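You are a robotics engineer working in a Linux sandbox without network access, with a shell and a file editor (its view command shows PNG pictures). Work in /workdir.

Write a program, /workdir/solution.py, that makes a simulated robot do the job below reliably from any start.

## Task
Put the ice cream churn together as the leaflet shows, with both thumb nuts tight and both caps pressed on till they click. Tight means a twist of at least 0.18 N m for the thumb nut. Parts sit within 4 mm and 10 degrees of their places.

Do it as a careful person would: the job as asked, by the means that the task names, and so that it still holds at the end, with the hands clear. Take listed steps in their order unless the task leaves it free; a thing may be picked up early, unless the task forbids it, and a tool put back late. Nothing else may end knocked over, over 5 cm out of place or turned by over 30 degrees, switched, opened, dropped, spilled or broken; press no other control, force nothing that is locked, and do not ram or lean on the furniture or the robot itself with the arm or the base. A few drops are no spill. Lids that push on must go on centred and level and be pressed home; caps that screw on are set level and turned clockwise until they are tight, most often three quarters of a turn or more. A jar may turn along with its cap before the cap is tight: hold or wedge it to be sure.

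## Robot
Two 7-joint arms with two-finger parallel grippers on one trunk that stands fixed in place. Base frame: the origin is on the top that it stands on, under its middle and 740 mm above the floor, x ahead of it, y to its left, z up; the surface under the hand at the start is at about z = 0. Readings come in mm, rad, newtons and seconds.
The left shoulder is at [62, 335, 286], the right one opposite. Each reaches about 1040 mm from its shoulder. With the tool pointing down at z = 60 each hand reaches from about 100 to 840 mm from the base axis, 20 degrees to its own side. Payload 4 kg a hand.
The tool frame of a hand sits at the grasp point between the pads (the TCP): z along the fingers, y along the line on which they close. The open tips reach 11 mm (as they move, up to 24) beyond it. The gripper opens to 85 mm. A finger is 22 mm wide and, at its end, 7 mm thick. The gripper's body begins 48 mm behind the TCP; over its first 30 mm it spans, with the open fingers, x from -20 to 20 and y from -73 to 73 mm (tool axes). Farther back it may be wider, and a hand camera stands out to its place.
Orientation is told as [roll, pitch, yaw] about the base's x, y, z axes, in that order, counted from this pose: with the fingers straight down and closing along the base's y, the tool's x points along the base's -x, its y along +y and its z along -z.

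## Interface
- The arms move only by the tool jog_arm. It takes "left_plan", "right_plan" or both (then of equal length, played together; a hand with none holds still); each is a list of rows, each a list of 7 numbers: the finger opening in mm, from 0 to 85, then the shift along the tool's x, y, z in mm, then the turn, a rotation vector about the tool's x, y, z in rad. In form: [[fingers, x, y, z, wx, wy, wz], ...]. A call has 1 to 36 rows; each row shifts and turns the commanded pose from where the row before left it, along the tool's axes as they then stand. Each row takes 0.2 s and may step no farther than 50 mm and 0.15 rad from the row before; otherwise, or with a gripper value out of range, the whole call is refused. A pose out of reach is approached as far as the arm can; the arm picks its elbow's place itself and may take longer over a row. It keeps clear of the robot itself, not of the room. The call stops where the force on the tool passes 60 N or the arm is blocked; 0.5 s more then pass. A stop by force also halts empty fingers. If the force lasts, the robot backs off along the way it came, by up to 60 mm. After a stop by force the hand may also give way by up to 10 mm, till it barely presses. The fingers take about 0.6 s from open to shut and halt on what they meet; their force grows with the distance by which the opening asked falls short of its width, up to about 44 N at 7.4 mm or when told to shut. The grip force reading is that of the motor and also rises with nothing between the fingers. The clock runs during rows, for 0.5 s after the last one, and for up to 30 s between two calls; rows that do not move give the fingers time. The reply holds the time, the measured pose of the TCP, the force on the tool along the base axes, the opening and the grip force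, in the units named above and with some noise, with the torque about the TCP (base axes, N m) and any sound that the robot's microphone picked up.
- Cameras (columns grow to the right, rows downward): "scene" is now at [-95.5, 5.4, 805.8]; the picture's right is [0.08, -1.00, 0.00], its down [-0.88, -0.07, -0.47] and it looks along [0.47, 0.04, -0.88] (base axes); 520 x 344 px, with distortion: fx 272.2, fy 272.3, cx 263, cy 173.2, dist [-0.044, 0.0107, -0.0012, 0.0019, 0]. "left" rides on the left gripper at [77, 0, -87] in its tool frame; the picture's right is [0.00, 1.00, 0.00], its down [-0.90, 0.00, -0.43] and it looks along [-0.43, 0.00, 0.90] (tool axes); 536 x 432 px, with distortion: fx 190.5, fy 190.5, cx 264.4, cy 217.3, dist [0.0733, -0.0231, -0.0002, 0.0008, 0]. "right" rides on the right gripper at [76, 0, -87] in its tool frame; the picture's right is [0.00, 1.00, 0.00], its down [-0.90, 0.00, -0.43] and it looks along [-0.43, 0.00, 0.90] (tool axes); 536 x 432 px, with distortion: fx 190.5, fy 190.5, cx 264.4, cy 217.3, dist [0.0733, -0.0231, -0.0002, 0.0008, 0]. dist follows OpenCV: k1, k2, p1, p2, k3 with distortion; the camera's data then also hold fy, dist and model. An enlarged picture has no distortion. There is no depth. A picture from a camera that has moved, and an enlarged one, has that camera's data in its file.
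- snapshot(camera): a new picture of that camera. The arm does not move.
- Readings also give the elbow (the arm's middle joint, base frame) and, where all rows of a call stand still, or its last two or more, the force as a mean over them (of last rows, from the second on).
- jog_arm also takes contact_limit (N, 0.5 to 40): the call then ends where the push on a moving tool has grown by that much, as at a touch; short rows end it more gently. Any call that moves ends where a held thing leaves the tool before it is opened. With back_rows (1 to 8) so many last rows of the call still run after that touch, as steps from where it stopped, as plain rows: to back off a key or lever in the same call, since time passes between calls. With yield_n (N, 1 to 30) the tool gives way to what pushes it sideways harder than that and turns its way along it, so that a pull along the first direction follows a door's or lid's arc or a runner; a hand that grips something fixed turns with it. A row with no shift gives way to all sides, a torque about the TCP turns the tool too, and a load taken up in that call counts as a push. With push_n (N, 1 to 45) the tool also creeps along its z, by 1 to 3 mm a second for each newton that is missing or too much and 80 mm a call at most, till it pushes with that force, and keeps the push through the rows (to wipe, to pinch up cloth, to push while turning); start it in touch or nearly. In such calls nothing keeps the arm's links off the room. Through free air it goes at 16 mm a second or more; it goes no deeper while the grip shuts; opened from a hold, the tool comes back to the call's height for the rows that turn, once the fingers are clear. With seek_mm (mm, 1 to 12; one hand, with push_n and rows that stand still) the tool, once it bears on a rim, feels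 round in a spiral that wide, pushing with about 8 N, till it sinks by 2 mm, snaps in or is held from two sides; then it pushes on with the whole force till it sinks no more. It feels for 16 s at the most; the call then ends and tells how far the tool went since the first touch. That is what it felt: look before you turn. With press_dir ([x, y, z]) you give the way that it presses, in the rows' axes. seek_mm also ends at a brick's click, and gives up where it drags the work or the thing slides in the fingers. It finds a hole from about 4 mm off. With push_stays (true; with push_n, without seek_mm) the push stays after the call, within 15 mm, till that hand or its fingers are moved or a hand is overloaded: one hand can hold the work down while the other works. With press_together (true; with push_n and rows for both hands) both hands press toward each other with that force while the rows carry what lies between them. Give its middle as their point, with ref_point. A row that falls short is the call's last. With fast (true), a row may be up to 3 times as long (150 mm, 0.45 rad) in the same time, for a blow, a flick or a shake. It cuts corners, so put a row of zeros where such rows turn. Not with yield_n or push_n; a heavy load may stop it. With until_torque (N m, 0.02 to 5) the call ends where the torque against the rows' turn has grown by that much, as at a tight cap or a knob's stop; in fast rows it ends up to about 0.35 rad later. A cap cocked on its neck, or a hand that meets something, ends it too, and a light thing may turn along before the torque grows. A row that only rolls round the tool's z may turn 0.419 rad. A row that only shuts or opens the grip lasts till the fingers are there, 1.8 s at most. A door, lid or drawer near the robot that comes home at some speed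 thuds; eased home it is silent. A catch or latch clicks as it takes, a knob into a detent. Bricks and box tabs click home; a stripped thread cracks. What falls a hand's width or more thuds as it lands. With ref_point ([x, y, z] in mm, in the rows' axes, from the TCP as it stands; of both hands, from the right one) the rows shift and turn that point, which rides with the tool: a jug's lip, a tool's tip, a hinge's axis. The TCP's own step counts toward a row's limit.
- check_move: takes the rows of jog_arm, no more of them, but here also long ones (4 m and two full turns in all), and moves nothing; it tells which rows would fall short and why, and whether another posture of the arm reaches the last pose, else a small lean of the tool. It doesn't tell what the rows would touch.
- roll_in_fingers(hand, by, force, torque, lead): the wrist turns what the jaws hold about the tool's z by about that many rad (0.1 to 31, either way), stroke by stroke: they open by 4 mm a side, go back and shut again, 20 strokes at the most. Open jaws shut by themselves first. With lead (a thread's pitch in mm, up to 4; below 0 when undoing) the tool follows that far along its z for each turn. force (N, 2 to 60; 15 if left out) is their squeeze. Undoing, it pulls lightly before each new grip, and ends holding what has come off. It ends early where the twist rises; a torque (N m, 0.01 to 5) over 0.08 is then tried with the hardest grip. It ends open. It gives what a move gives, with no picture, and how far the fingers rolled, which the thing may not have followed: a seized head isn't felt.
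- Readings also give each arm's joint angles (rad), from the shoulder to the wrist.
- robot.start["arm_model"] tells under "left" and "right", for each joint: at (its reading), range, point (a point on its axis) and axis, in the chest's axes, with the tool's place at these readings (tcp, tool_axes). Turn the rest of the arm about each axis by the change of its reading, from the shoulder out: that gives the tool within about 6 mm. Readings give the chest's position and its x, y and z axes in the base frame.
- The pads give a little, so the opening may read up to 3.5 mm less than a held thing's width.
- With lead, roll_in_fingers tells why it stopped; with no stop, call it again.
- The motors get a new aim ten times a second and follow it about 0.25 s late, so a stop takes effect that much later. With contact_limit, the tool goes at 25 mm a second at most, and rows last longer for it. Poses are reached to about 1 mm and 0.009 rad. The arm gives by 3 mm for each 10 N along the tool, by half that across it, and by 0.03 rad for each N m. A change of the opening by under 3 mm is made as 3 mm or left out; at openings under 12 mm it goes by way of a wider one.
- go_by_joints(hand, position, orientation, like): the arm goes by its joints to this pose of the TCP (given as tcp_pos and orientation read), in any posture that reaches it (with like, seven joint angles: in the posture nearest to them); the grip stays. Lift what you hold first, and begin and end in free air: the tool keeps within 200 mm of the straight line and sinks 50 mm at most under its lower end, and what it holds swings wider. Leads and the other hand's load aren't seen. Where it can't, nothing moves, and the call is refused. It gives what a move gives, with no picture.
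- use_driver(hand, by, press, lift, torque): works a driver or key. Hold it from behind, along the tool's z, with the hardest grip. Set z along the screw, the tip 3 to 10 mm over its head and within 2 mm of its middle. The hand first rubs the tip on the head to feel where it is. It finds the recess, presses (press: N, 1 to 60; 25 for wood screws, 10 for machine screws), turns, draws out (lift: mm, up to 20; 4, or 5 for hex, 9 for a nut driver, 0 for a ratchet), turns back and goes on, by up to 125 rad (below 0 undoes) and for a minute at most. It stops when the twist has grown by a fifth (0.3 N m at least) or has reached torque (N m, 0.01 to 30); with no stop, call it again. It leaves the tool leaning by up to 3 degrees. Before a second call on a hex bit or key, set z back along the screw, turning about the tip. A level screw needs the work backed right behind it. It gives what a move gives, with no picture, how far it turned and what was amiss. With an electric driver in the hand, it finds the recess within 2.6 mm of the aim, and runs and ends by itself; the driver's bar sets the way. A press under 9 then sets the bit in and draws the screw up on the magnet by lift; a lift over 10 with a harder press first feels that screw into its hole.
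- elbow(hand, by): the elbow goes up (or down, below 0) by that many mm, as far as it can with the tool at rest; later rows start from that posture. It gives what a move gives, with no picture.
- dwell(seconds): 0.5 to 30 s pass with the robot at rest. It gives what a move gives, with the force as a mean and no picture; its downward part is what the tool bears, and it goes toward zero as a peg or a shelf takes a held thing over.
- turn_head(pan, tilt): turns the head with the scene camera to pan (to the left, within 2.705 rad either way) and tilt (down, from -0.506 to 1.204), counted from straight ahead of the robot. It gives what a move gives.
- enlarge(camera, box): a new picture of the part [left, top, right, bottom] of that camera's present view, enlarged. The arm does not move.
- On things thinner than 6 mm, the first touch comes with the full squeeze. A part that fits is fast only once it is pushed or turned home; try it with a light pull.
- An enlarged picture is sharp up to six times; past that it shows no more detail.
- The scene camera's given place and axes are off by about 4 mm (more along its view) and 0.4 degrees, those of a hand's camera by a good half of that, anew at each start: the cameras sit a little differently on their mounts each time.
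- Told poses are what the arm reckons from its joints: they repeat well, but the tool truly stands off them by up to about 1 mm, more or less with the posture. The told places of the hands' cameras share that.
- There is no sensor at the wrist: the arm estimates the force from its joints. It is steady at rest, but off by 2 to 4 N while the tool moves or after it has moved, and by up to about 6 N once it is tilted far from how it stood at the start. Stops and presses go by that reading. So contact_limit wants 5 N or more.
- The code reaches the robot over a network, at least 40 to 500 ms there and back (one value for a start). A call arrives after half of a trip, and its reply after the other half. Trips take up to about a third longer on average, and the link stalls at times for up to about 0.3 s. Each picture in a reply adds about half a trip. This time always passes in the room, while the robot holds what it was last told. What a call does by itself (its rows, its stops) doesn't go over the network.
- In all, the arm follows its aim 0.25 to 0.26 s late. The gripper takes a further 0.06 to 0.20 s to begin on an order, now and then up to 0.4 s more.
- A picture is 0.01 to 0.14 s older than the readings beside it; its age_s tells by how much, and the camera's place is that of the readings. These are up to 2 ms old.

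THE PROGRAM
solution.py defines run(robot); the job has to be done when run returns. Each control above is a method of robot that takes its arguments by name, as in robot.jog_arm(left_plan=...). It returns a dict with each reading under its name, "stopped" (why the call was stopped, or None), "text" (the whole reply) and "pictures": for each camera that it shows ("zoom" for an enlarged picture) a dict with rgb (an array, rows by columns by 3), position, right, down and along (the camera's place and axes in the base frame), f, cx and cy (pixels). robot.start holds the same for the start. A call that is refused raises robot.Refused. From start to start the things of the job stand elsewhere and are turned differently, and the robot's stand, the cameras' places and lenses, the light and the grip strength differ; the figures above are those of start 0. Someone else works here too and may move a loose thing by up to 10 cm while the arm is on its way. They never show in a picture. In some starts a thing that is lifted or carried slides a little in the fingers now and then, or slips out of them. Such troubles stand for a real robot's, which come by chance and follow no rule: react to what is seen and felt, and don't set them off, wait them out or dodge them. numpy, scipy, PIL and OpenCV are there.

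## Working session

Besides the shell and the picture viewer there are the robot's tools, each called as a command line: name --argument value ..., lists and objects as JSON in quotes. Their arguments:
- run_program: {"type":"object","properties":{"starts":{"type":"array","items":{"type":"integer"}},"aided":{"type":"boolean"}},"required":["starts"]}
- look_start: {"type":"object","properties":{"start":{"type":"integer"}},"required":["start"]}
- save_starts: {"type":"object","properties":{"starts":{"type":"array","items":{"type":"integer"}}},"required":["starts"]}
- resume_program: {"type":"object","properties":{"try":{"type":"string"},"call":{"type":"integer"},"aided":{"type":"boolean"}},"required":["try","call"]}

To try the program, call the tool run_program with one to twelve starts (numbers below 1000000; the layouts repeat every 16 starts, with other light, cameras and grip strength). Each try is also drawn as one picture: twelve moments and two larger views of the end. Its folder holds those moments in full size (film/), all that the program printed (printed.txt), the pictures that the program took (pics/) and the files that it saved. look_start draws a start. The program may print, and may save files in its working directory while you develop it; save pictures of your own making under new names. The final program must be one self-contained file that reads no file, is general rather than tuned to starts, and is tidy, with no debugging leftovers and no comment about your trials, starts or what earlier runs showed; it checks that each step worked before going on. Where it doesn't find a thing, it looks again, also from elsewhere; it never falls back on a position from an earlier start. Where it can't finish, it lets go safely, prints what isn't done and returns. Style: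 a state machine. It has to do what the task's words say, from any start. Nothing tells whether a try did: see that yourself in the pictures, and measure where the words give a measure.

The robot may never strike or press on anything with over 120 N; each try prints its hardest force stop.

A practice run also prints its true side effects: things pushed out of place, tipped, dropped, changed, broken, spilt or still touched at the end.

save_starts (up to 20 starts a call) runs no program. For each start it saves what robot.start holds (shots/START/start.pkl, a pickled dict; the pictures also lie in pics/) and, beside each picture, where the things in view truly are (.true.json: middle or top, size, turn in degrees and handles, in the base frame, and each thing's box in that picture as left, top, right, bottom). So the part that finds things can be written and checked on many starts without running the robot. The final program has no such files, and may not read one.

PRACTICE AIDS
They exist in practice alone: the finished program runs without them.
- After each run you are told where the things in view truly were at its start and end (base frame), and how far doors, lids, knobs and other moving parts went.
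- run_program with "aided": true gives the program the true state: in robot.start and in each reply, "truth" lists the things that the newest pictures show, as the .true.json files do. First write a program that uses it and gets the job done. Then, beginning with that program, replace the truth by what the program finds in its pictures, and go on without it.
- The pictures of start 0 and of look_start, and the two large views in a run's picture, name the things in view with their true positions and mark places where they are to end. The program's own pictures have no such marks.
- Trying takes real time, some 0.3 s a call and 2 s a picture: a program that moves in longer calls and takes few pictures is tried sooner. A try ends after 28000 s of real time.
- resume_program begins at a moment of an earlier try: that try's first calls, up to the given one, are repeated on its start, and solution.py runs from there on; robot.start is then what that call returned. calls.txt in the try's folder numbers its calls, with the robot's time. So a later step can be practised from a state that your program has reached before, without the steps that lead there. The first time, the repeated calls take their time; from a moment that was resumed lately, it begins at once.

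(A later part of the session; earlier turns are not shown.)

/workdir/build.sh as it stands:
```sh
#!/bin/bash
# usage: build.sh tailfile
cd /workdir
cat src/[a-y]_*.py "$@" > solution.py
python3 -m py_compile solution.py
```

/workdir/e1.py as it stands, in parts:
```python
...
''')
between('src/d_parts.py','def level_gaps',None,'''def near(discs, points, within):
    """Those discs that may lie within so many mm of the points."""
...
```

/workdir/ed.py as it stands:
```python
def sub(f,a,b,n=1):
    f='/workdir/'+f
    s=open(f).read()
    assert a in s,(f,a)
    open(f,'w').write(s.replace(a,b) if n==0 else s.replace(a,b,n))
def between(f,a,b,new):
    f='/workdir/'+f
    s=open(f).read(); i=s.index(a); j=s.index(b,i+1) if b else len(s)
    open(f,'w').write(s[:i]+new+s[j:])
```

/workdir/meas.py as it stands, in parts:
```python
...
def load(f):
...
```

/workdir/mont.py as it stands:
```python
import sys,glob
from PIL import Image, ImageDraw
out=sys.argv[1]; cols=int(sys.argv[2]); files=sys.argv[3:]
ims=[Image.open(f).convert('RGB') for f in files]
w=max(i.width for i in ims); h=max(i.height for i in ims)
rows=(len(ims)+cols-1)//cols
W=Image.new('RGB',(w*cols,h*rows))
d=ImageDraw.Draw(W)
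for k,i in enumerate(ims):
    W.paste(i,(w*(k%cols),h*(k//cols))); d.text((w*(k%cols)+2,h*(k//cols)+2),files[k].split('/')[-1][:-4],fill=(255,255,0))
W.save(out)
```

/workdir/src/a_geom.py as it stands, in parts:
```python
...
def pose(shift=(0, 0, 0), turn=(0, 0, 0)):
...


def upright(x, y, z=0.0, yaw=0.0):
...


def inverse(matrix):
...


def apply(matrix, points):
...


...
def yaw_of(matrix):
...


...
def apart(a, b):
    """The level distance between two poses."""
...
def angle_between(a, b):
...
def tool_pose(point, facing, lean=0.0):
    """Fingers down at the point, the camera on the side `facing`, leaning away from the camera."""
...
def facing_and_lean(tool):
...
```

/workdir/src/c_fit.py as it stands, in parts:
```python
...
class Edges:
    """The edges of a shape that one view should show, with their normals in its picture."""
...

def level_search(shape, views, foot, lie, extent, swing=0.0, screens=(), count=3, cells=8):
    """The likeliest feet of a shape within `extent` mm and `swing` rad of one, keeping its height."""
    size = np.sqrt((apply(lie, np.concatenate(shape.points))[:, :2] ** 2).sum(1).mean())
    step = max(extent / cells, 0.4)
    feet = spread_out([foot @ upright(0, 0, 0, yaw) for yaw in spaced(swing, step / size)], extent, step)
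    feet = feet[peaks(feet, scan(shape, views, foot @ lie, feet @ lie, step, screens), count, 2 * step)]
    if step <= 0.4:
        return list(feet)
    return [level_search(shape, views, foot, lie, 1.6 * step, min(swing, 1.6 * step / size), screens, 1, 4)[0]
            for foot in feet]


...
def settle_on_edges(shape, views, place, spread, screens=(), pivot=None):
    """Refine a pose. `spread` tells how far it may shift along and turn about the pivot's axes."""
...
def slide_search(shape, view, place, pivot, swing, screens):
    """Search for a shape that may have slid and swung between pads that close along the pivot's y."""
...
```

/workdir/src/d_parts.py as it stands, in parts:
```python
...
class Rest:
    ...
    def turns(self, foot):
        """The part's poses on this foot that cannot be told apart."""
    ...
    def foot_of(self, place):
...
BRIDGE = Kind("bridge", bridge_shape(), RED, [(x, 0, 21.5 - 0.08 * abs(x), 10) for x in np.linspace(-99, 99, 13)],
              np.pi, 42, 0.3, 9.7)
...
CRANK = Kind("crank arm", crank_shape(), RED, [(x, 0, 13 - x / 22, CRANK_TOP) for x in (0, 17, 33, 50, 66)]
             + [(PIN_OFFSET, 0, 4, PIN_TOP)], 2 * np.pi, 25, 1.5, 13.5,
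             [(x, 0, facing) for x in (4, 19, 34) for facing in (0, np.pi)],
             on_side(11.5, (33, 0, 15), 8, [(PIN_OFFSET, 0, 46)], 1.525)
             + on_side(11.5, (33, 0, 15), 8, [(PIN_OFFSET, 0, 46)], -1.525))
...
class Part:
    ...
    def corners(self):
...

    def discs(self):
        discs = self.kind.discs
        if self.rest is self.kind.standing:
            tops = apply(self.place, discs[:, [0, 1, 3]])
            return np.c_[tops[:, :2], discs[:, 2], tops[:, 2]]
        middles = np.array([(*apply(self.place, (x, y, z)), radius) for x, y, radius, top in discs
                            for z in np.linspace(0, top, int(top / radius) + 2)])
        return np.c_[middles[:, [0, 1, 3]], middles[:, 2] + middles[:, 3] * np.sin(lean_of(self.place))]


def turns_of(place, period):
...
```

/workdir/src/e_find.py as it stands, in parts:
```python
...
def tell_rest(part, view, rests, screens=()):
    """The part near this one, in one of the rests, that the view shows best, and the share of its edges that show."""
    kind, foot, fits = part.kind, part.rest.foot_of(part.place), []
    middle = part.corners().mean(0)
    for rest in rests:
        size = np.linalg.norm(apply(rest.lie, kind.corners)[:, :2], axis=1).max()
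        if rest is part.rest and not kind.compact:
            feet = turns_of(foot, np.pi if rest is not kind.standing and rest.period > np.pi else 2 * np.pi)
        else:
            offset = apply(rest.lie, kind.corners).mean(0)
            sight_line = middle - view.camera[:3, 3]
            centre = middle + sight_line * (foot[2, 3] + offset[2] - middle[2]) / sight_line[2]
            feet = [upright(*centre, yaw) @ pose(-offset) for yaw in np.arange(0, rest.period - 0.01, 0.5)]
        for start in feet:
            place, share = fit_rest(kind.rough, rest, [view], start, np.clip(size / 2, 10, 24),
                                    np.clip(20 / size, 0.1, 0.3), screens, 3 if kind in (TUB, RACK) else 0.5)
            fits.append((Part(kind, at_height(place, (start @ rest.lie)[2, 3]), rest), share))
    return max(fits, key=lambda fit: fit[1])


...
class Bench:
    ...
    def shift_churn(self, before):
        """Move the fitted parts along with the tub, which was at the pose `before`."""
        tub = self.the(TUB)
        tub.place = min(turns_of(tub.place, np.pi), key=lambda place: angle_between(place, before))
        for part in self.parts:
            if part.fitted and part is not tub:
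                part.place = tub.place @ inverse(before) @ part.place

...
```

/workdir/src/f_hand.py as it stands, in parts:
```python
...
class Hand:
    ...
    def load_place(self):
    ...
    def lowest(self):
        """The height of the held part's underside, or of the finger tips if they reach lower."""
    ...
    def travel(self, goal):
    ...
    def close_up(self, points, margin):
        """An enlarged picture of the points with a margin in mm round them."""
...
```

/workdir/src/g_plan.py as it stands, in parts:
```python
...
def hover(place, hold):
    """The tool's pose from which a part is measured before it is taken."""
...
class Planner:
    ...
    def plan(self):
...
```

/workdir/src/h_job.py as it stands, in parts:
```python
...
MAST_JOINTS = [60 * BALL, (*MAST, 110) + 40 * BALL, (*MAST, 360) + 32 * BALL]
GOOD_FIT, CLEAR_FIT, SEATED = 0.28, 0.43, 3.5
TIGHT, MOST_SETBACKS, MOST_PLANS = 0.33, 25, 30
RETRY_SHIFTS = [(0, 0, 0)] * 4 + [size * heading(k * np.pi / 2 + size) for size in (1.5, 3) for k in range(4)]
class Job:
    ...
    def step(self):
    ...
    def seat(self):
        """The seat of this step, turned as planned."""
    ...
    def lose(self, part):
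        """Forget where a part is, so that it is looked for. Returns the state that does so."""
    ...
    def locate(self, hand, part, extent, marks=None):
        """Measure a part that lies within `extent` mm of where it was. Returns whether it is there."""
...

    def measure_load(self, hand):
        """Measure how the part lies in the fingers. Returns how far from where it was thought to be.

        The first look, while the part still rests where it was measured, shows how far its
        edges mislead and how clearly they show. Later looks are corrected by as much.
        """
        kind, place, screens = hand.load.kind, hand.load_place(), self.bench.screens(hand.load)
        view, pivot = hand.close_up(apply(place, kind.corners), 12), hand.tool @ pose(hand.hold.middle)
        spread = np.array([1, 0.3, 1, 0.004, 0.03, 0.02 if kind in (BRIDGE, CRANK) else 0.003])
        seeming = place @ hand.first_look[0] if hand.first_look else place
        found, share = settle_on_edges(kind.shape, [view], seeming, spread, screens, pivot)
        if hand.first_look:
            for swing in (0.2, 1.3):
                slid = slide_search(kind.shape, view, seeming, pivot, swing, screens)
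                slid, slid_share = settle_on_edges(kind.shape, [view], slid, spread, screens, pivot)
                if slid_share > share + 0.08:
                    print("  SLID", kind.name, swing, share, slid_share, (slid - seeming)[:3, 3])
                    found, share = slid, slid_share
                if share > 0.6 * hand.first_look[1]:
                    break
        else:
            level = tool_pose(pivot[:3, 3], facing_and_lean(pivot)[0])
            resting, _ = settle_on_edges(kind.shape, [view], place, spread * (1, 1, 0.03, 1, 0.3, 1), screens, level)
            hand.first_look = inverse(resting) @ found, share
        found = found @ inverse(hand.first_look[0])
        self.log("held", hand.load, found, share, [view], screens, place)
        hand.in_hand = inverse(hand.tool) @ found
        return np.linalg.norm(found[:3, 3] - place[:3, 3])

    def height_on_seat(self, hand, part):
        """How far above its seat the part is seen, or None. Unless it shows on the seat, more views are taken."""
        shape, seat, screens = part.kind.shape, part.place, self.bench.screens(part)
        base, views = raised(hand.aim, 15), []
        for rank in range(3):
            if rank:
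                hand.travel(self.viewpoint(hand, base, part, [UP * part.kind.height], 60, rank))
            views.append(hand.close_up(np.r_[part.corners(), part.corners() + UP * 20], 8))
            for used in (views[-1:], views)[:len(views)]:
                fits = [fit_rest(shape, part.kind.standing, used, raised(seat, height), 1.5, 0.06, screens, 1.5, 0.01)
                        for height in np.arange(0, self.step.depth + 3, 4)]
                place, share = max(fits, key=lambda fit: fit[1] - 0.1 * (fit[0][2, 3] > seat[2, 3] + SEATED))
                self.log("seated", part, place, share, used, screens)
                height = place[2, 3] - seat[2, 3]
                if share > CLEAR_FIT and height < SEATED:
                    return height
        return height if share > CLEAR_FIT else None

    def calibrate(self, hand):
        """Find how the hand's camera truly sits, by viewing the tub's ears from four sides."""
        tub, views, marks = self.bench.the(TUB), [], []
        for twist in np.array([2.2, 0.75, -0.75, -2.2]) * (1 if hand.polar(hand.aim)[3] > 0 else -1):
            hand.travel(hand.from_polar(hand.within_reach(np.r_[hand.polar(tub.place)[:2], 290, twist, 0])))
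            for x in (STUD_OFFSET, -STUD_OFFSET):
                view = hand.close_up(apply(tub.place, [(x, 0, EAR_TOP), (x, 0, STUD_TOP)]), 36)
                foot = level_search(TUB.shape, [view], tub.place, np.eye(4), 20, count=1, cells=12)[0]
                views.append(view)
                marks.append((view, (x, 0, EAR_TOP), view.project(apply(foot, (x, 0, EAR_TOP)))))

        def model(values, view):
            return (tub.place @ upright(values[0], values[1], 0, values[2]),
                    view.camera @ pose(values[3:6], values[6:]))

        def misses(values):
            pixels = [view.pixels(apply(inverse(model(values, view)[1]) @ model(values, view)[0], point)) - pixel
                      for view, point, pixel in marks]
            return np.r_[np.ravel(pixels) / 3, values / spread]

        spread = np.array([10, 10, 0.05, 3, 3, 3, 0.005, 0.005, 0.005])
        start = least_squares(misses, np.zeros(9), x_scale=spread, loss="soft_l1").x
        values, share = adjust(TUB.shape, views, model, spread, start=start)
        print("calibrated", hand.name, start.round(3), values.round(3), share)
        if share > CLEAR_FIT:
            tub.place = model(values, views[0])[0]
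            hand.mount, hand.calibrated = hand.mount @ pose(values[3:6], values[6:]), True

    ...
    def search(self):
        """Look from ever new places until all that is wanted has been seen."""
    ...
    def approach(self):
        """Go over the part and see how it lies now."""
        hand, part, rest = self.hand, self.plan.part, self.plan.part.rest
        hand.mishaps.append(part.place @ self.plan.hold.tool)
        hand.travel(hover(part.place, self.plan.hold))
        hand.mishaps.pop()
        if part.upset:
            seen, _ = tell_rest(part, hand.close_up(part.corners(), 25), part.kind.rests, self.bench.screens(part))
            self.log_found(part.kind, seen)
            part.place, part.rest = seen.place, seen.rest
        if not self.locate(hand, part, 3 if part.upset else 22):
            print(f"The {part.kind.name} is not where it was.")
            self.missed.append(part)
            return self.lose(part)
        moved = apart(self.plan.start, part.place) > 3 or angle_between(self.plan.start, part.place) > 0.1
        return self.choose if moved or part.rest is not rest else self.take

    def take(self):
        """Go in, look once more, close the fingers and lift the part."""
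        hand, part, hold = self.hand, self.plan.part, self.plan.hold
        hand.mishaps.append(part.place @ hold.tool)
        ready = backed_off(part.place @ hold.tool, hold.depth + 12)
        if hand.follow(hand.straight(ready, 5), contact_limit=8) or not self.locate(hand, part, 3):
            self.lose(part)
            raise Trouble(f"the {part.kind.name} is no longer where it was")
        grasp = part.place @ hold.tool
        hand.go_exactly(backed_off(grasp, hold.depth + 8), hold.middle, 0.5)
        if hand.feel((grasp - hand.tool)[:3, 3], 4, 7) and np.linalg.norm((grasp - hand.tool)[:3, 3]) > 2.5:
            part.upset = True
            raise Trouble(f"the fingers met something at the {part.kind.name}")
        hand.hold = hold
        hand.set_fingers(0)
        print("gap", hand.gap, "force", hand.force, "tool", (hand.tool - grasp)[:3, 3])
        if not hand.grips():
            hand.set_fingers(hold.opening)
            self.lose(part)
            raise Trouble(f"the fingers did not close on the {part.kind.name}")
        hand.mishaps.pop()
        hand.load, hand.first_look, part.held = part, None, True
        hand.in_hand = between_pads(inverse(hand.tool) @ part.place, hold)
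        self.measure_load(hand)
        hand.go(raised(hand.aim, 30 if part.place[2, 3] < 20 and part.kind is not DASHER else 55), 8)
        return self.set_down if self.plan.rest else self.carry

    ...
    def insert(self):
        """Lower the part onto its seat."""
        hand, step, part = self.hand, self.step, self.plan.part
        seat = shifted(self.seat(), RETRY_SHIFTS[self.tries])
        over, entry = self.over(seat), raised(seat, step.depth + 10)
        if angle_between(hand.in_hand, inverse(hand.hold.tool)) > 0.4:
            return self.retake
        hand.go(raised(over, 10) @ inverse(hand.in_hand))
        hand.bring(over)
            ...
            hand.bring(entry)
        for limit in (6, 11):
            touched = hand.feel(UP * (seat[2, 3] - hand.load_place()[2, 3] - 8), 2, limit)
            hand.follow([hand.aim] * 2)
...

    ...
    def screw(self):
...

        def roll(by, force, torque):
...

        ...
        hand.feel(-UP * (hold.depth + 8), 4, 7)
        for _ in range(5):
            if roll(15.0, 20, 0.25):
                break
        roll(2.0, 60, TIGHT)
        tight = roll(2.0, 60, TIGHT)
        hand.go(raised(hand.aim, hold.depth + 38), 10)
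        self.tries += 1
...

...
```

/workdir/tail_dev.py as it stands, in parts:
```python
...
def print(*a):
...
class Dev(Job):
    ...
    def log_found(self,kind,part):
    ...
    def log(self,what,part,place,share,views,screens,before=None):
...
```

```bash
cd /workdir && python3 - <<'EOF'
from ed import *
sub('src/c_fit.py','count=3, cells=8','count=4, cells=14')
sub('src/h_job.py','count=1, cells=12','count=1')
sub('src/h_job.py','GOOD_FIT, CLEAR_FIT, SEATED = 0.28,','GOOD_FIT, CLEAR_FIT, SEATED = 0.33,')
sub('src/e_find.py','''            feet = [upright(*centre, yaw) @ pose(-offset) for yaw in np.arange(0, rest.period - 0.01, 0.5)]
''','''            feet = [upright(*centre, yaw_of(foot) + yaw) @ pose(-offset)
                    for yaw in np.arange(0, rest.period - 0.01, 0.5)]
''')
between('src/h_job.py','''        hand.travel(hover(part.place, self.plan.hold))
''','''    def take(self):''','''        hand.travel(hover(part.place, self.plan.hold))
        if part.upset and part.kind.compact:
            seen, _ = tell_rest(part, hand.close_up(part.corners(), 25), part.kind.rests, self.bench.screens(part))
            self.log_found(part.kind, seen)
            part.place, part.rest = seen.place, seen.rest
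        if not self.locate(hand, part, 22):
            print(f"The {part.kind.name} is not where it was.")
            self.missed.append(part)
            return self.lose(part)
        hand.mishaps.pop()
        part.turn_like(self.plan.start)
        moved = apart(self.plan.start, part.place) > 3 or angle_between(self.plan.start, part.place) > 0.1
        return self.choose if moved or part.rest is not rest else self.take

''')
sub('src/d_parts.py','''    def discs(self):
        discs = self.kind.discs
''','''    def turn_like(self, place):
        """Of the poses that cannot be told apart, take the one that is turned most like this one."""
        self.place = min(self.rest.turns(self.rest.foot_of(self.place)), key=lambda turn: angle_between(turn, place))

    def discs(self):
        discs = self.kind.discs
''')
sub('src/e_find.py','''        tub.place = min(turns_of(tub.place, np.pi), key=lambda place: angle_between(place, before))
''','''        tub.turn_like(before)
''')
between('src/h_job.py','    def measure_load(self','    def height_on_seat(self','''    def measure_load(self, hand):
        """Measure how the part lies in the fingers, unless it is mostly hidden. Returns how far it was off.

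        The first look, while the part still rests where it was measured, shows how far its
        edges mislead and how clearly they show. Later looks are corrected by as much.
        """
        kind, place, screens = hand.load.kind, hand.load_place(), self.bench.screens(hand.load)
        view, pivot = hand.close_up(apply(place, kind.corners), 12), hand.tool @ pose(hand.hold.middle)
        spread = np.array([1, 0.3, 1, 0.004, 0.03, 0.02 if kind in (BRIDGE, CRANK) else 0.003])
        if len(Edges(kind.shape, place, view, screens).points) < 0.4 * len(Edges(kind.shape, place, view).points):
            return 0.0
        seeming = place @ hand.first_look[0] if hand.first_look else place
        found, share = settle_on_edges(kind.shape, [view], seeming, spread, screens, pivot)
        if hand.first_look:
            for swing in (0.2, 1.3):
                slid = slide_search(kind.shape, view, seeming, pivot, swing, screens)
                slid, slid_share = settle_on_edges(kind.shape, [view], slid, spread, screens, pivot)
                if slid_share > share + 0.08:
                    print("  SLID", kind.name, swing, round(share, 2), round(slid_share, 2), (slid - seeming)[:3, 3])
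                    found, share = slid, slid_share
                if share > 0.6 * hand.first_look[1]:
                    break
        else:
            level = tool_pose(pivot[:3, 3], facing_and_lean(pivot)[0])
            resting, _ = settle_on_edges(kind.shape, [view], place, spread * (1, 1, 0.03, 1, 0.3, 1), screens, level)
            hand.first_look = inverse(resting) @ found, share
        found = found @ inverse(hand.first_look[0])
        self.log("held", hand.load, found, share, [view], screens, place)
        hand.in_hand = inverse(hand.tool) @ found
        return np.linalg.norm(found[:3, 3] - place[:3, 3])

''')
sub('src/h_job.py','''        for limit in (6, 11):
''','''        for limit in (6, 12, 20):
            if limit > 12 and hand.lowest() > seat[2, 3] + step.depth - 1.5:
                break
''')
EOF
grep -n "SLID\|did not go\|  down\|seated\|roll\|press" runs/038_start19/log.txt | cut -c1-190 | grep -v "\* "
```

```text
35:  down True off seat [-0.  -0.5 -0.2] force [-0.2 -0.1 -2.9]
36:[9] seated cream can 0.85 at [241.1 133.4  11.6] 128.0 moved [-0.7  0.2 -0.5] [ 0.   0.1 -0. ] | true-mine [-0.1 -0.5  0.4] yaw 76.0 tilt 0 z [12.0, 118.0]
45:  SLID dasher 0.2 0.45115479189124624 0.6338679331722126 [-0.74  0.37 -1.01]
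48:  down True off seat [-0.  -0.1  1.8] force [-0.6  0.1  0.1]
49:[17] seated dasher 0.89 at [240.5 133.5  16.4] -52.1 moved [ 0.3 -0.2  0.4] [ 0.   0.1 -0.2] | true-mine [ 0.4 -0.4 -0.4] yaw 128.0 tilt 0 z [16.0, 183.0]
61:  SLID scraper 0.2 0.23381133423353004 0.49456702061415014 [-1.24  1.34 -6.8 ]
64:  down True off seat [ 0.  -1.4 42.8] force [ 0.9 -0.3 -0.1]
66:  down True off seat [ 0.3 -0.8 43.3] force [ 0.5 -0.8 -0.6]
67:The scraper did not go in.
71:  down True off seat [-0.3 -0.1 -1.5] force [ 1.8 -3.5  2.1]
72:[31] seated scraper 0.84 at [261.1 106.6  52.7] -52.5 moved [ 1.7 -0.3  2.6] [-0.5 -0.4 -0.1] | true-mine [-1.2  1.1 -3.2] yaw -53.0 tilt 0 z [50.0, 107.0]
82:  down True off seat [ 0.5  0.7 20.2] force [-0.8 -0.8 -0.5]
83:  down True off seat [ 0.1  0.7 -0.2] force [ 0.2 -0.7  0.4]
84:[39] seated scraper 0.22 at [221.7 160.2  62.7] -52.9 moved [-0.6  1.6 12.5] [ 0.2 -0.1 -0.2] | true-mine [ -0.6   0.8 -12.2] yaw -55.0 tilt 0 z [50.0, 107.0]
85:[40] seated scraper 0.71 at [221.3 160.9  49.7] -55.2 moved [-1.4  1.6 -0.5] [-0.3 -0.1 -2.5] | true-mine [-0.3  0.   0.8] yaw -55.0 tilt 0 z [50.0, 107.0]
96:  down True off seat [-0.3 -0.6  0.4] force [-1.7 -0.4  1.2]
97:[48] seated lid 0.82 at [239.4 134.  111.6] -54.7 moved [ 0.2 -0.6  0.6] [-0.1  0.2  0. ] | true-mine [-0.5 -0.  -0.1] yaw 0.0 tilt 0 z [111.0, 136.0]
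106:  down True off seat [ 0.2 -0.3 -0.1] force [-0.6  0.5 -0.6]
107:[55] seated bridge 0.77 at [240.9 133.6 137.6] -52.4 moved [ 1.4 -0.3 -0.5] [-0.   0.  -0.2] | true-mine [-0.9  0.4  0.4] yaw -52.0 tilt 0 z [138.0, 148.0]
118:  down True off seat [ 0.3 -0.3 -0.1] force [ 0.  -1.   0.9]
119:[63] seated collar 0.93 at [240.2 134.6 148. ] -54.9 moved [ 0.1  0.2 -0. ] [0. 0. 0.] | true-mine [-0.2  0.4 -0. ] yaw 75.0 tilt 0 z [148.0, 156.0]
130:  down True off seat [ 0.  -0.3 -0.3] force [ 1.4 -0.2  0.7]
131:[71] seated thumb nut 0.66 at [179.7 212.9 154.2] 97.9 moved [0.  0.2 0. ] [-0.3 -0.   0. ] | true-mine [ 0.4 -0.8 -0.2] yaw -117.0 tilt 0 z [154.0, 170.0]
133:  roll 14.992 False
135:  roll 13.614 False
137:  roll 9.006 True
139:  roll 0.367 True
141:  roll 0.017 True
152:  down True off seat [ 0.3 -0.2 -0.1] force [-1.1 -1.1  1.4]
153:[79] seated thumb nut 0.69 at [302.1  58.1 153.9] -51.7 moved [ 0.2  0.1 -0.3] [ 0.4  0.  -0. ] | true-mine [-0.  -0.1  0.1] yaw -151.0 tilt 0 z [154.0, 170.0]
155:  roll 14.992 False
157:  roll 14.137 False
159:  roll 8.308 True
161:  roll 2.007 False
163:  roll 2.007 False
165:  roll 0.279 True
167:  roll 2.007 False
169:  roll 1.606 True
180:  down True off seat [ 0.5 -0.  -0.5] force [-0.9 -0.4  1. ]
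181:[87] seated crank arm 0.6 at [241.2 133.7 156. ] 125.7 moved [-1.5 -0.4 -0. ] [ 0.2 -0.5  0. ] | true-mine [-2.1  2.8 -1.3] yaw 126.0 tilt 2 z [154.0, 231.0]
192:  down True off seat [ 0.6 -0.1  0.5] force [-0.3  0.2  1.5]
193:[95] seated shaft cap 0.63 at [240.6 135.4 173.7] -54.5 moved [0.6 0.5 1.6] [-0.1  0.2 -0. ] | true-mine [-0.6  0.7 -0.7] yaw -90.0 tilt 0 z [173.0, 191.0]
195:  press shaft cap 14 [-0.9  0.8 13.5] [ 1.12 -1.47 -1.18] 1
206:  down True off seat [-1.   0.3 -2.8] force [-1.1  0.7  0.4]
207:[103] seated crank grip 0.65 at [201.  189.5 168.8] -39.2 moved [ 0.   0.1 -1.5] [-0.5 -1.4  0. ] | true-mine [ 0.4 -0.1 -0.8] yaw -143.0 tilt 3 z [168.0, 219.0]
217:  down True off seat [ 0.5 -0.4  4.1] force [-2.3  0.2  1. ]
218:  down True off seat [-0.1  0.6 -0.9] force [-2.5  0.6  5.6]
219:[111] seated grip cap 0.59 at [200.4 191.1 220.8] -38.1 moved [0.4 0.2 0.8] [-0.3 -0.9 -0. ] | true-mine [-0.3  0.8 -0.8] yaw -137.0 tilt 3 z [219.0, 236.0]
220:  press grip cap 14 [-4.3  2.  12.6] [ 0.36 -0.23 -2.18] 1
221:  press grip cap 24 [-6.9  8.2 25.9] [ 0.16  0.57 -4.68] 1
222:  press grip cap 34 [-9.4  9.4 33.7] [-0.14  1.27 -5.98] 1
```

```bash
cd /workdir && python3 - <<'EOF'
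from ed import *
sub('src/h_job.py','''        for _ in range(5):
            if roll(15.0, 20, 0.25):
                break
        roll(2.0, 60, TIGHT)
        tight = roll(2.0, 60, TIGHT)
''','''        tight = any(roll(15.0, 20, SNUG) for _ in range(5))
        for _ in range(2):
            tight |= roll(2.0, 60, TIGHT)
''')
sub('src/h_job.py','TIGHT, MOST_SETBACKS, MOST_PLANS = 0.33, 25, 30','SNUG, TIGHT = 0.25, 0.33\nMOST_SETBACKS, MOST_PLANS = 25, 30')
EOF
cat > an.py <<'EOF'
"""print only the notable lines of run logs"""
import sys,re,glob
for pat in sys.argv[1:]:
  for d in sorted(glob.glob('/workdir/runs/'+pat+'*')):
    print('==',d.split('/')[-1]); last=None; out=[]
    for l in open(d+'/log.txt'):
        l=l.rstrip(); keep=False
        m=re.match(r'\[(\d+)\] (\w+) (.*?) ([\d.]+) at .*?(?:true-mine \[(.*?)\].*)?$',l)
        if m:
            share=float(m[4]); err=[float(x) for x in m[5].split()] if m[5] else [0,0,0]
            e=max(abs(err[0]),abs(err[1]))
            keep=share<{'locate':0.45,'held':0.3,'seated':0.45}[m[2]] or (e>2 and m[2]!='seated' and 'crank' not in m[3]) or e>4
            l=f'[{m[1]}] {m[2]} {m[3]} {share} err {err}'
        elif l.startswith('  down'): keep=abs(float(re.search(r'seat \[(.*?)\]',l)[1].split()[2]))>3
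        elif l.startswith('PLAN'):
            e=float(re.search(r'effort ([\d.]+)',l)[1]); keep=e>12 or 'spot None' not in l or 'rest 0' not in l
            l=re.sub(r'\s+',' ',l.replace('array',''))
        elif l.startswith('found'): keep=int(l.split()[-1])>135
        elif l.startswith('    *'): keep='fingers rolled' not in l and 'heard: snap' not in l
        elif l.startswith('    ?'): l=l[:6]+l[l.find('(row'):][:70]; keep=True
        elif l.startswith('  press'): keep=' 45 ' in l
        elif l.startswith(('    posture','gap','calibrated','  roll')): keep=False
        else: keep=True
        if keep and l[:45]!=last: out.append(l[:170]); last=l[:45]
    print('\n'.join(out if len(out)<60 else out[:45]+['...']+out[-12:]))
EOF
./build.sh tail_dev.py && python3 lint.py
```

```text
unknown attrs ['records']
unused attrs []
unused globals ['run', 'true_place']
long lines [2118, 2120, 2130, 2131, 2133, 2137, 2140, 2143, 2165] lines 2172
```

run_program --starts '[37,40,38]' --aided true

```text
start 37: the program ran to its end; ended at 686 s after 402 calls; force stops 0; side effects: none; picture: runs/039_start37/film.png
truly, at the start (base frame, mm): churn tub middle [222.0, 106.0, 81.0], turned -23.0 degrees; cream can middle [177.0, -118.0, 53.0], turned 167.0 degrees; dasher shaft middle [165.0, -250.0, 83.0], turned 90.0 degrees; can lid middle [331.0, -107.0, 13.0], turned -119.0 degrees; wooden scraper middle [330.0, -250.0, 51.0], turned 90.0 degrees; wooden scraper middle [270.0, -250.0, 51.0], turned 90.0 degrees; bridge bar middle [174.0, 429.0, 5.0], turned 98.0 degrees; bearing collar middle [310.0, 327.0, 4.0], turned -149.0 degrees; crank arm middle [393.0, 36.0, 37.0], turned -85.0 degrees; crank grip middle [394.0, 457.0, 25.0],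 turned 35.0 degrees; thumb nut middle [259.0, 558.0, 8.0], turned 103.0 degrees; thumb nut middle [396.0, 253.0, 8.0], turned 87.0 degrees; shaft cap middle [299.0, 447.0, 9.0], turned -135.0 degrees; grip cap middle [227.0, 269.0, 8.0], turned -95.0 degrees
truly, at the end (base frame, mm): churn tub middle [222.0, 106.0, 81.0], turned -23.0 degrees; cream can middle [221.0, 105.0, 65.0], turned -109.0 degrees; dasher shaft middle [222.0, 105.0, 99.0], turned 158.0 degrees; can lid middle [222.0, 105.0, 124.0], turned -111.0 degrees; bridge bar middle [174.0, 429.0, 5.0], turned 98.0 degrees; bearing collar middle [310.0, 327.0, 4.0], turned -149.0 degrees; crank arm middle [393.0, 36.0, 37.0], turned -85.0 degrees; crank grip middle [394.0, 457.0, 25.0], turned 35.0 degrees; thumb nut middle [259.0, 558.0, 8.0], turned 103.0 degrees; thumb nut middle [396.0, 253.0, 8.0], turned 87.0 degrees; shaft cap middle [299.0, 447.0, 9.0], turned -135.0 degrees; grip cap middle [227.0, 269.0, 8.0], turned -95.0 degrees
  SLID dasher 0.2 0.39 0.76 [-0.04 -0.28 -1.77]
  SLID scraper 0.2 0.08 0.63 [-0.47  0.22 -3.23]
  SLID scraper 0.2 0.18 0.28 [-3.42  1.64 12.82]
The scraper did not go in.
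  SLID scraper 0.2 0.05 0.63 [  2.37  -1.37 -11.7 ]
No hand can take the bridge.
Not done: bridge, collar, thumb nut, thumb nut, crank arm, shaft cap, crank grip, grip cap.

start 40: the program ran to its end; ended at 1614 s after 732 calls; force stops 0; side effects: none; picture: runs/039_start40/film.png
truly, at the start (base frame, mm): churn tub middle [209.0, -209.0, 81.0], turned -90.0 degrees; cream can middle [331.0, 11.0, 53.0], turned -178.0 degrees; dasher shaft middle [235.0, 150.0, 83.0], turned -90.0 degrees; can lid middle [142.0, 20.0, 13.0], turned 92.0 degrees; wooden scraper middle [70.0, 150.0, 51.0], turned -90.0 degrees; wooden scraper middle [130.0, 150.0, 51.0], turned -90.0 degrees; bridge bar middle [238.0, -477.0, 5.0], turned -96.0 degrees; bearing collar middle [131.0, -707.0, 4.0], turned -178.0 degrees; crank arm middle [60.0, -146.0, 37.0], turned 50.0 degrees; crank grip middle [301.0, -665.0, 25.0], turned 67.0 degrees; thumb nut middle [377.0, -172.0, 8.0], turned 63.0 degrees; thumb nut middle [99.0, -595.0, 8.0], turned -14.0 degrees; shaft cap middle [90.0, -547.0, 9.0], turned 124.0 degrees; grip cap middle [171.0, -533.0, 8.0], turned 124.0 degrees
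truly, at the end (base frame, mm): churn tub middle [209.0, -208.0, 81.0], turned -90.0 degrees; cream can middle [210.0, -209.0, 65.0], turned 152.0 degrees; dasher shaft middle [210.0, -208.0, 99.0], turned -91.0 degrees; can lid middle [210.0, -208.0, 124.0], turned 46.0 degrees; wooden scraper middle [210.0, -176.0, 78.0], turned 90.0 degrees; wooden scraper middle [209.0, -240.0, 79.0], turned -91.0 degrees; bridge bar middle [209.0, -207.0, 143.0], turned 90.0 degrees; bearing collar middle [209.0, -208.0, 152.0], turned -59.0 degrees; crank arm middle [210.0, -175.0, 192.0], turned 89.0 degrees; crank grip middle [210.0, -141.0, 194.0], turned 141.0 degrees; thumb nut middle [209.0, -109.0, 156.0], turned 86.0 degrees; thumb nut middle [209.0, -307.0, 156.0], turned 59.0 degrees; shaft cap middle [209.0, -208.0, 181.0], turned -119.0 degrees; grip cap middle [210.0, -139.0, 227.0], turned -129.0 degrees; leaflet middle [487.0, -463.0, 133.0], turned -99.0 degrees
Setback: the scraper slipped out of the right hand.
Setback: the thumb nut is no longer where it was.
  SLID shaft cap 0.2 0.28 0.45 [ 0.05 -0.    1.78]
The churn is put together.

start 38: the program ran to its end; ended at 896 s after 532 calls; force stops 0; side effects: none; picture: runs/039_start38/film.png
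truly, at the start (base frame, mm): churn tub middle [150.0, 134.0, 81.0], turned 93.0 degrees; cream can middle [-50.0, 134.0, 53.0], turned 9.0 degrees; dasher shaft middle [115.0, -200.0, 83.0], turned 90.0 degrees; can lid middle [333.0, 85.0, 13.0], turned -110.0 degrees; wooden scraper middle [280.0, -200.0, 51.0], turned 90.0 degrees; wooden scraper middle [220.0, -200.0, 51.0], turned 90.0 degrees; bridge bar middle [83.0, 571.0, 5.0], turned 86.0 degrees; bearing collar middle [206.0, 392.0, 4.0], turned -129.0 degrees; crank arm middle [322.0, 609.0, 37.0], turned 165.0 degrees; crank grip middle [270.0, 291.0, 25.0], turned -132.0 degrees; thumb nut middle [368.0, 403.0, 8.0], turned 178.0 degrees; thumb nut middle [178.0, 464.0, 8.0], turned 71.0 degrees; shaft cap middle [237.0, 561.0, 9.0], turned -170.0 degrees; grip cap middle [221.0, 470.0, 8.0], turned -96.0 degrees
truly, at the end (base frame, mm): churn tub middle [150.0, 134.0, 81.0], turned 93.0 degrees; cream can middle [151.0, 134.0, 65.0], turned 162.0 degrees; dasher shaft middle [151.0, 134.0, 99.0], turned 94.0 degrees; can lid middle [333.0, 85.0, 13.0], turned -110.0 degrees; wooden scraper middle [280.0, -200.0, 51.0], turned 90.0 degrees; wooden scraper middle [149.0, 165.0, 78.0], turned 93.0 degrees; bridge bar middle [83.0, 571.0, 5.0], turned 86.0 degrees; bearing collar middle [206.0, 392.0, 4.0], turned -129.0 degrees; crank arm middle [322.0, 609.0, 37.0], turned 165.0 degrees; crank grip middle [270.0, 291.0, 25.0], turned -132.0 degrees; thumb nut middle [368.0, 403.0, 8.0], turned 178.0 degrees; shaft cap middle [237.0, 561.0, 9.0], turned -170.0 degrees; grip cap middle [221.0, 470.0, 8.0], turned -96.0 degrees
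No hand can take the scraper.
Not done: scraper, lid, bridge, collar, thumb nut, thumb nut, crank arm, shaft cap, crank grip, grip cap.
```

```bash
cd /workdir; python3 an.py 039; tail -5 runs/039_start37/log.txt | cut -c1-200; grep -n "PLAN" runs/039_start38/log.txt | cut -c1-170 | tail -50 | head -30
```

```text
== 039_start37
  SLID dasher 0.2 0.39 0.76 [-0.04 -0.28 -1.77]
[24] seated scraper 0.28 err [1.3, 0.1, -5.3]
[25] seated scraper 0.12 err [0.6, 1.4, -0.9]
[26] seated scraper 0.14 err [2.7, -0.6, 0.7]
[27] seated scraper 0.25 err [2.2, -1.1, -4.2]
[28] seated scraper 0.23 err [0.1, 1.2, -6.2]
[32] locate dasher 0.3 err [-3.3, 1.8, -0.1]
[33] locate dasher 0.35 err [-3.1, 1.5, -0.1]
  SLID scraper 0.2 0.08 0.63 [-0.47  0.22 -3.23]
  down True off seat [-0.8  0.8 43.1] force [ 0.  -0.8  0.6]
  down True off seat [-0.6  0.5 42.7] force [-0.4 -0.3  0.2]
  SLID scraper 0.2 0.18 0.28 [-3.42  1.64 12.82]
[38] held scraper 0.28 err [0.2, 0.1, -10.6]
  down True off seat [-3.6  1.8 54.3] force [-1.6 -0.3  1.9]
The scraper did not go in.
  SLID scraper 0.2 0.05 0.63 [  2.37  -1.37 -11.7 ]
PLAN bridge left effort 15.4 rest 0 polar [ 0.71 147.87 24.86 1. -0.6 ] spot None call 355 t 547.1
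PLAN bridge left effort 16.3 rest 0 polar [ 0.71 147.87 24.86 -2.14 0.6 ] spot None call 359 t 557.0
PLAN bridge right effort 17.7 rest 0 polar [ 1.43 767.33 24.28 0.28 0.2 ] spot None call 359 t 557.0
PLAN bridge right effort 20.3 rest 0 polar [ 1.43 767.33 24.28 0.28 0.2 ] spot None call 363 t 568.8
PLAN bridge left effort 21.4 rest 0 polar [ 0.71 147.87 24.86 1. -0.6 ] spot None call 363 t 568.8
PLAN bridge left effort 22.3 rest 0 polar [ 0.71 147.87 24.86 -2.14 0.6 ] spot None call 367 t 580.3
PLAN bridge left effort 26.1 rest 0 polar [ 0.71 147.87 24.86 1. -0.6 ] spot (0, ([-165.78, -122.66]), ([ -2.04, 513.62, 24.86, -1.1 , -0.6 ])) call 367 t 580.3
PLAN bridge left effort 26.2 rest 0 polar [ 0.71 147.87 24.86 -2.14 0.6 ] spot (0, ([-165.78, -122.66]), ([ -2.04, 507.17, 24.86, 0.78, 0.6 ])) call 367 t 580.3
PLAN bridge right effort 26.7 rest 0 polar [ 1.43 767.33 24.28 0.28 0.2 ] spot None call 367 t 580.3
PLAN bridge right effort 29.3 rest 0 polar [ 1.43 767.33 24.28 0.28 0.2 ] spot None call 371 t 594.0
PLAN bridge left effort 30.2 rest 0 polar [ 0.71 147.87 24.86 1. -0.6 ] spot (0, ([-165.78, -122.66]), ([ -2.04, 510.23, 24.86, -1.73, -0.6 ])) call 371 t 594.0
PLAN bridge left effort 29.6 rest 0 polar [ 0.71 147.87 24.86 -2.14 0.6 ] spot (0, ([-165.78, -122.66]), ([ -2.04, 510.23, 24.86, 1.41, 0.6 ])) call 375 t 605.1
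PLAN bridge left effort 32.4 rest 0 polar [ 0.71 147.87 24.86 1. -0.6 ] spot (0, ([-165.78, -122.66]), ([ -2.04, 507.17, 24.86, -2.36, -0.6 ])) call 375 t 605.1
PLAN bridge left effort 33.0 rest 0 polar [ 0.71 147.87 24.86 -2.14 0.6 ] spot (0, ([-165.78, -122.66]), ([ -2.04, 513.62, 24.86, 2.04, 0.6 ])) call 375 t 605.1
PLAN bridge right effort 34.9 rest 0 polar [ 1.43 767.33 24.28 0.28 0.2 ] spot (0, ([-165.78, -122.66]), ([ 2.4 , 312.1 , 24.28, -1.77, 0.2 ])) call 375 t 605.1
PLAN bridge left effort 36.4 rest 0 polar [ 0.71 147.87 24.86 1. -0.6 ] spot None call 379 t 619.1
PLAN bridge left effort 36.3 rest 0 polar [ 0.71 147.87 24.86 -2.14 0.6 ] spot (0, ([-165.78, -122.66]), ([ -2.03, 505.63, 24.86, 0.15, 0.6 ])) call 383 t 629.7
PLAN bridge right effort 37.9 rest 0 polar [ 1.43 767.33 24.28 0.28 0.2 ] spot (0, ([-165.78, -122.66]), ([ 2.4 , 312.25, 24.28, -1.14, 0.2 ])) call 383 t 629.7
PLAN bridge left effort 40.8 rest 0 polar [ 0.71 147.87 24.86 -2.14 0.6 ] spot None call 387 t 641.4
PLAN bridge right effort 41.1 rest 0 polar [ 1.43 767.33 24.28 0.28 0.2 ] spot (0, ([-165.78, -122.66]), ([ 2.4 , 312.04, 24.28, 2. , 0.2 ])) call 391 t 651.9
PLAN bridge right effort 44.2 rest 0 polar [ 1.43 767.33 24.28 0.28 0.2 ] spot None call 395 t 663.8
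PLAN bridge left effort 44.7 rest 0 polar [ 0.71 147.87 24.86 -2.14 0.6 ] spot (0, ([-165.03, -197.66]), ([ -1.98, 574.79, 24.86, 0.72, 0.6 ])) call 395 t 663.8
PLAN bridge left effort 44.0 rest 0 polar [ 0.71 147.87 24.86 1. -0.6 ] spot (0, ([-165.03, -197.66]), ([ -1.98, 574.79, 24.86, -2.42, -0.6 ])) call 399 t 675.8
PLAN bridge left effort 47.1 rest 0 polar [ 0.71 147.87 24.86 1. -0.6 ] spot (0, ([-165.78, -122.66]), ([ -2.04, 513.62, 24.86, -1.1 , -0.6 ])) call 399 t 675.8
No hand can take the bridge.
Not done: bridge, collar, thumb nut, thumb nut, crank arm, shaft cap, crank grip, grip cap.
== 039_start38
found thumb nut rest 0 [181.  461.9   0. ] 0 | true-mine [-3.   2.1  0. ] yaw 71.0 tilt 0 z [0.0, 16.0] call 136
found shaft cap rest 0 [239.6 558.6   0. ] 0 | true-mine [-2.6  2.4  0. ] yaw -170.0 tilt 0 z [0.0, 18.0] call 139
found tub rest 0 [151.5 135.1   0. ] 93 | true-mine [-1.5 -1.1  0. ] yaw 93.0 tilt 0 z [0.0, 162.0] call 153
found cream can rest 0 [-49.1 135.2   0. ] 14 | true-mine [-0.9 -1.2  0. ] yaw 9.0 tilt 0 z [0.0, 106.0] call 156
PLAN scraper left effort 11.8 rest 0 polar [ -1.29 552.52 88.54 -0.29 -0. ] spot (0, ([131.93, -92.69]), ([ -1.4 , 432.19, 66.54, 0.15, 0. ])) call 457 t 723.9
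PLAN scraper left effort 16.7 rest 0 polar [ -1.28 557.74 88.53 -0.3 -0. ] spot (0, ([131.93, -92.69]), ([ -1.4 , 432.19, 66.54, 0.15, 0. ])) call 469 t 759.7
No hand can take the scraper.
Not done: scraper, lid, bridge, collar, thumb nut, thumb nut, crank arm, shaft cap, crank grip, grip cap.
== 039_start40
PLAN scraper right effort 10.9 rest 0 polar [ 1.41 482.01 88.54 0.16 -0. ] spot (0, ([296., 21.]), ([ 0.97, 425.2 , 66.54, 0.92, 0. ])) call 214 t 266.5
    * 308 heard: thud | stopped in row 25 (right hand): the held thing left the tool; the commanded pose is now the measured one
Setback: the scraper slipped out of the right hand.
found scraper rest 0 [304.5  25.6   0. ] 143 | true-mine [-0.5 -0.6  0.5] yaw 143.0 tilt 0 z [0.0, 57.0] call 323
[36] seated scraper 0.4 err [-0.1, 0.6, -16.1]
[63] locate thumb nut 0.03 err [6.5, -76.7, -0.0]
Setback: the thumb nut is no longer where it was.
found thumb nut rest 0 [ 384.2 -249.2    0. ] 156 | true-mine [-0.2  0.2  0. ] yaw 59.0 tilt 0 z [0.0, 16.0] call 482
found thumb nut rest 0 [ 384.5 -249.6    0. ] 21 | true-mine [-0.5  0.6  0. ] yaw 59.0 tilt 0 z [0.0, 16.0] call 487
  SLID shaft cap 0.2 0.28 0.45 [ 0.05 -0.    1.78]
[106] locate crank arm 0.39 err [0.5, -1.6, -0.8]
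    * 723 heard: pop
The churn is put together.
PLAN bridge left effort 44.0 rest 0 polar [  0.71 147.87  24.86   1.    -0.6 ] spot (0, array([-165.03, -197.66]), array([ -1.98, 574.79,  24.86,  -2.42,  -0.6 ])) call 399 t 675.8
PLAN bridge left effort 47.1 rest 0 polar [  0.71 147.87  24.86   1.    -0.6 ] spot (0, array([-165.78, -122.66]), array([ -2.04, 513.62,  24.86,  -1.1 ,  -0.6 ])) call 399 t 675.8
PLAN bridge left effort 47.1 rest 0 polar [  0.71 147.87  24.86  -2.14   0.6 ] spot (0, array([-165.03, -197.66]), array([ -1.98, 577.75,  24.86,   1.35,   0.6 ])) call 399 t 675.8
No hand can take the bridge.
Not done: bridge, collar, thumb nut, thumb nut, crank arm, shaft cap, crank grip, grip cap.
17:PLAN cream can left effort 4.4 rest 0 polar [ -2.16 269.6  106.48  -2.04  -0.  ] spot None call 378 t 552.3
31:PLAN dasher right effort 5.1 rest 0 polar [  1.25 144.09 166.2    0.32  -0.2 ] spot None call 418 t 645.9
35:PLAN dasher right effort 4.7 rest 0 polar [  1.21 143.04 166.2    0.37  -0.2 ] spot None call 427 t 670.7
46:PLAN scraper left effort 11.8 rest 0 polar [ -1.29 552.52  88.54  -0.29  -0.  ] spot (0, array([131.93, -92.69]), array([ -1.4 , 432.19,  66.54,   0.15,   0.  ])) call
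48:PLAN scraper left effort 16.7 rest 0 polar [ -1.28 557.74  88.53  -0.3   -0.  ] spot (0, array([131.93, -92.69]), array([ -1.4 , 432.19,  66.54,   0.15,   0.  ])) call
54:PLAN scraper right effort 7.2 rest 0 polar [  1.29 248.67  66.54   0.59   0.  ] spot None call 487 t 791.2
```

```bash
cd /workdir && tail -14 runs/039_start40/log.txt | cut -c1-170; head -14 runs/039_start38/log.txt | cut -c1-130;  R=runs/039_start37; sed -n '/^\[2[1-4]\]/p;/^\[3[2-9]\]/p' $R/log.txt | cut -c1-200; python3 mont.py m.png 3 $R/fit021.jpg $R/fit024.jpg $R/fit025.jpg $R/fit032.jpg $R/fit033.jpg $R/fit038.jpg
```

```text
[104] locate grip cap 0.6 at [ 170.7 -533.5   -0.1] -60.0 moved [ 0.1 -0.  -0. ] [-0.  0.  0.] | true-mine [0.3 0.5 0.1] yaw 124.0 tilt 0 z [0.0, 16.0]
gap 15.9 force [-0.7 -2.   0. ] tool [ 0.17 -0.29 -0.18]
[105] held grip cap 0.69 at [ 170.7 -533.8   -0.1] -60.3 moved [ 0.2 -0.2 -0. ] [-0.1  0.4 -0. ] | true-mine [0.3 0.8 0.1] yaw 124.0 tilt 0 z [0.0, 16.0]
[106] locate crank arm 0.39 at [ 208.5 -205.2  156.1] 87.6 moved [1.1 2.  0. ] [ 0.8 -0.  -1.2] | true-mine [ 0.5 -1.6 -0.8] yaw 90.0 tilt 2 z [154.0, 231.0]
[107] held grip cap 0.61 at [ 189.1 -160.6  249.2] 43.4 moved [-0.5 -0.  -0.5] [ 0.   0.1 -0. ] | true-mine [-0.1  0.6  0.8] yaw -132.0 tilt 0 z [250.0, 266.0]
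[108] held grip cap 0.65 at [ 210.7 -138.4  239.1] 42.6 moved [ 0.1 -0.   0.1] [-0.  -0.2  0. ] | true-mine [-0.7 -0.6 -0.1] yaw -133.0 tilt 0 z [239.0, 256.0]
  down True off seat [ 0.7  0.3 -0.5] force [ 0.1 -0.3  0.4]
[109] seated grip cap 0.61 at [ 211.4 -137.5  219.7] 42.6 moved [ 1.3  0.2 -0.8] [-0.4  0.2  0. ] | true-mine [-0.4 -0.5  0.3] yaw -133.0 tilt 2 z [220.0, 237.0]
    * 723 heard: pop
  press grip cap 14 [ 1.1  2.8 13.4] [ 0.87  2.54 -4.13] 0
    * 724 heard: snap
    * 727 heard: snap
  press grip cap 24 [ 0.4  4.8 22.7] [ 1.77  4.54 -6.93] 2
The churn is put together.
found rack rest 0 [ 109.9 -196.8    0. ] 0  call 26
found crank arm rest 0 [354.5 613.    0. ] 165 | true-mine [ -2.1 -12.4   0. ] yaw 165.0 tilt 0 z [0.0, 74.0] call 38
found crank grip rest 0 [270.4 298.7   0. ] 0 | true-mine [-0.4 -7.7  0. ] yaw -132.0 tilt 0 z [0.0, 50.0] call 41
found thumb nut rest 0 [370.6 412.5   0. ] 0 | true-mine [-2.6 -9.5  0. ] yaw 178.0 tilt 0 z [0.0, 16.0] call 44
found collar rest 0 [205.9 401.4   0. ] 0 | true-mine [ 0.1 -9.4  0. ] yaw -129.0 tilt 0 z [0.0, 8.0] call 50
found grip cap rest 0 [221.6 479.9   0. ] 0 | true-mine [-0.6 -9.9  0. ] yaw -96.0 tilt 0 z [0.0, 16.0] call 56
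found bridge rest 0 [ 84.4 572.2   0. ] 86 | true-mine [-1.4 -1.2  0. ] yaw 86.0 tilt 0 z [0.0, 10.0] call 84
found thumb nut rest 0 [372.7 401.    0. ] 0 | true-mine [-4.7  2.   0. ] yaw 178.0 tilt 0 z [0.0, 16.0] call 87
found thumb nut rest 0 [181.  461.9   0. ] 0 | true-mine [-3.   2.1  0. ] yaw 71.0 tilt 0 z [0.0, 16.0] call 136
found shaft cap rest 0 [239.6 558.6   0. ] 0 | true-mine [-2.6  2.4  0. ] yaw -170.0 tilt 0 z [0.0, 18.0] call 139
found tub rest 0 [151.5 135.1   0. ] 93 | true-mine [-1.5 -1.1  0. ] yaw 93.0 tilt 0 z [0.0, 162.0] call 153
found cream can rest 0 [-49.1 135.2   0. ] 14 | true-mine [-0.9 -1.2  0. ] yaw 9.0 tilt 0 z [0.0, 106.0] call 156
calibrated left [-1.    1.15  0.   -0.85 -0.28 -0.92  0.   -0.    0.  ] [-0.92  1.14  0.   -0.71 -0.43 -0.84 -0.   -0.    0.  ] 0.
    posture 354 left [ 0.2   0.36  1.15  1.27 -0.34  1.71  0.62]
[21] locate dasher 0.79 at [224.9 104.7  16.1] -22.6 moved [ 1.   0.7 -0. ] [ 0.1 -0.5  0.3] | true-mine [-1.1  0.1 -0.1] yaw 157.0 tilt 0 z [16.0, 183.0]
[22] held scraper 0.58 at [238.1 136.4 143.2] -22.6 moved [ 0.   0.  -0.2] [-0.1 -0.3 -0. ] | true-mine [-0.1  0.6  0.3] yaw 158.0 tilt 0 z [144.0, 201.0]
[23] held scraper 0.56 at [254.5  91.9 106.7] -22.6 moved [ 1.3 -0.   0.3] [-0.  -1.3 -0. ] | true-mine [-1.   1.  -0.2] yaw 158.0 tilt 0 z [107.0, 164.0]
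[24] seated scraper 0.28 at [253.7  93.1  53.8] -24.2 moved [-0.2  0.5  3.4] [ 0.5  0.  -1.6] | true-mine [ 1.3  0.1 -5.3] yaw 157.0 tilt 2 z [48.0, 106.0]
[32] locate dasher 0.3 at [229.6 102.   16.1] -22.3 moved [ 5.4 -0.7 -0. ] [-0.2  0.2  0.3] | true-mine [-3.3  1.8 -0.1] yaw 157.0 tilt 2 z [14.0, 184.0]
[33] locate dasher 0.35 at [229.2 102.5  16.1] -22.0 moved [ 4.9 -0.4 -0. ] [-0.1  0.4  0.6] | true-mine [-3.1  1.5 -0.1] yaw 157.0 tilt 2 z [14.0, 184.0]
[34] held scraper 0.57 at [186.9 180.2 142. ] -22.8 moved [-0.8  0.  -0.3] [-0.   0.4 -0. ] | true-mine [-0.1  0.8  0.5] yaw 157.0 tilt 1 z [142.0, 200.0]
[35] held scraper 0.63 at [199.  114.6 103.5] -22.0 moved [-0.5  0.  -3.2] [ 0.1 -0.7  0. ] | true-mine [0.4 0.3 2. ] yaw 158.0 tilt 0 z [105.0, 162.0]
[36] held scraper 0.49 at [198.6 115.3  93.1] -22.1 moved [-0.4  0.3  0.4] [0.1 0.8 0. ] | true-mine [ 1.  -0.1  1.4] yaw 158.0 tilt 1 z [95.0, 152.0]
[37] held scraper 0.35 at [198.9 115.   92.8] -21.7 moved [0.2 0.  0.2] [-0.  -0.2  0. ] | true-mine [1.  0.2 1.7] yaw 158.0 tilt 1 z [94.0, 151.0]
[38] held scraper 0.28 at [195.8 116.3 104.3] -21.7 moved [-3.9  0.3 12.8] [0.2 6.1 0. ] | true-mine [  0.2   0.1 -10.6] yaw 158.0 tilt 5 z [92.0, 151.0]
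[39] locate dasher 0.75 at [223.8 104.   16.1] -22.3 moved [-5.6 -0.7  0. ] [-0.2 -0.1 -0.2] | true-mine [-0.6  0.7 -0.1] yaw 158.0 tilt 0 z [16.0, 183.0]
```

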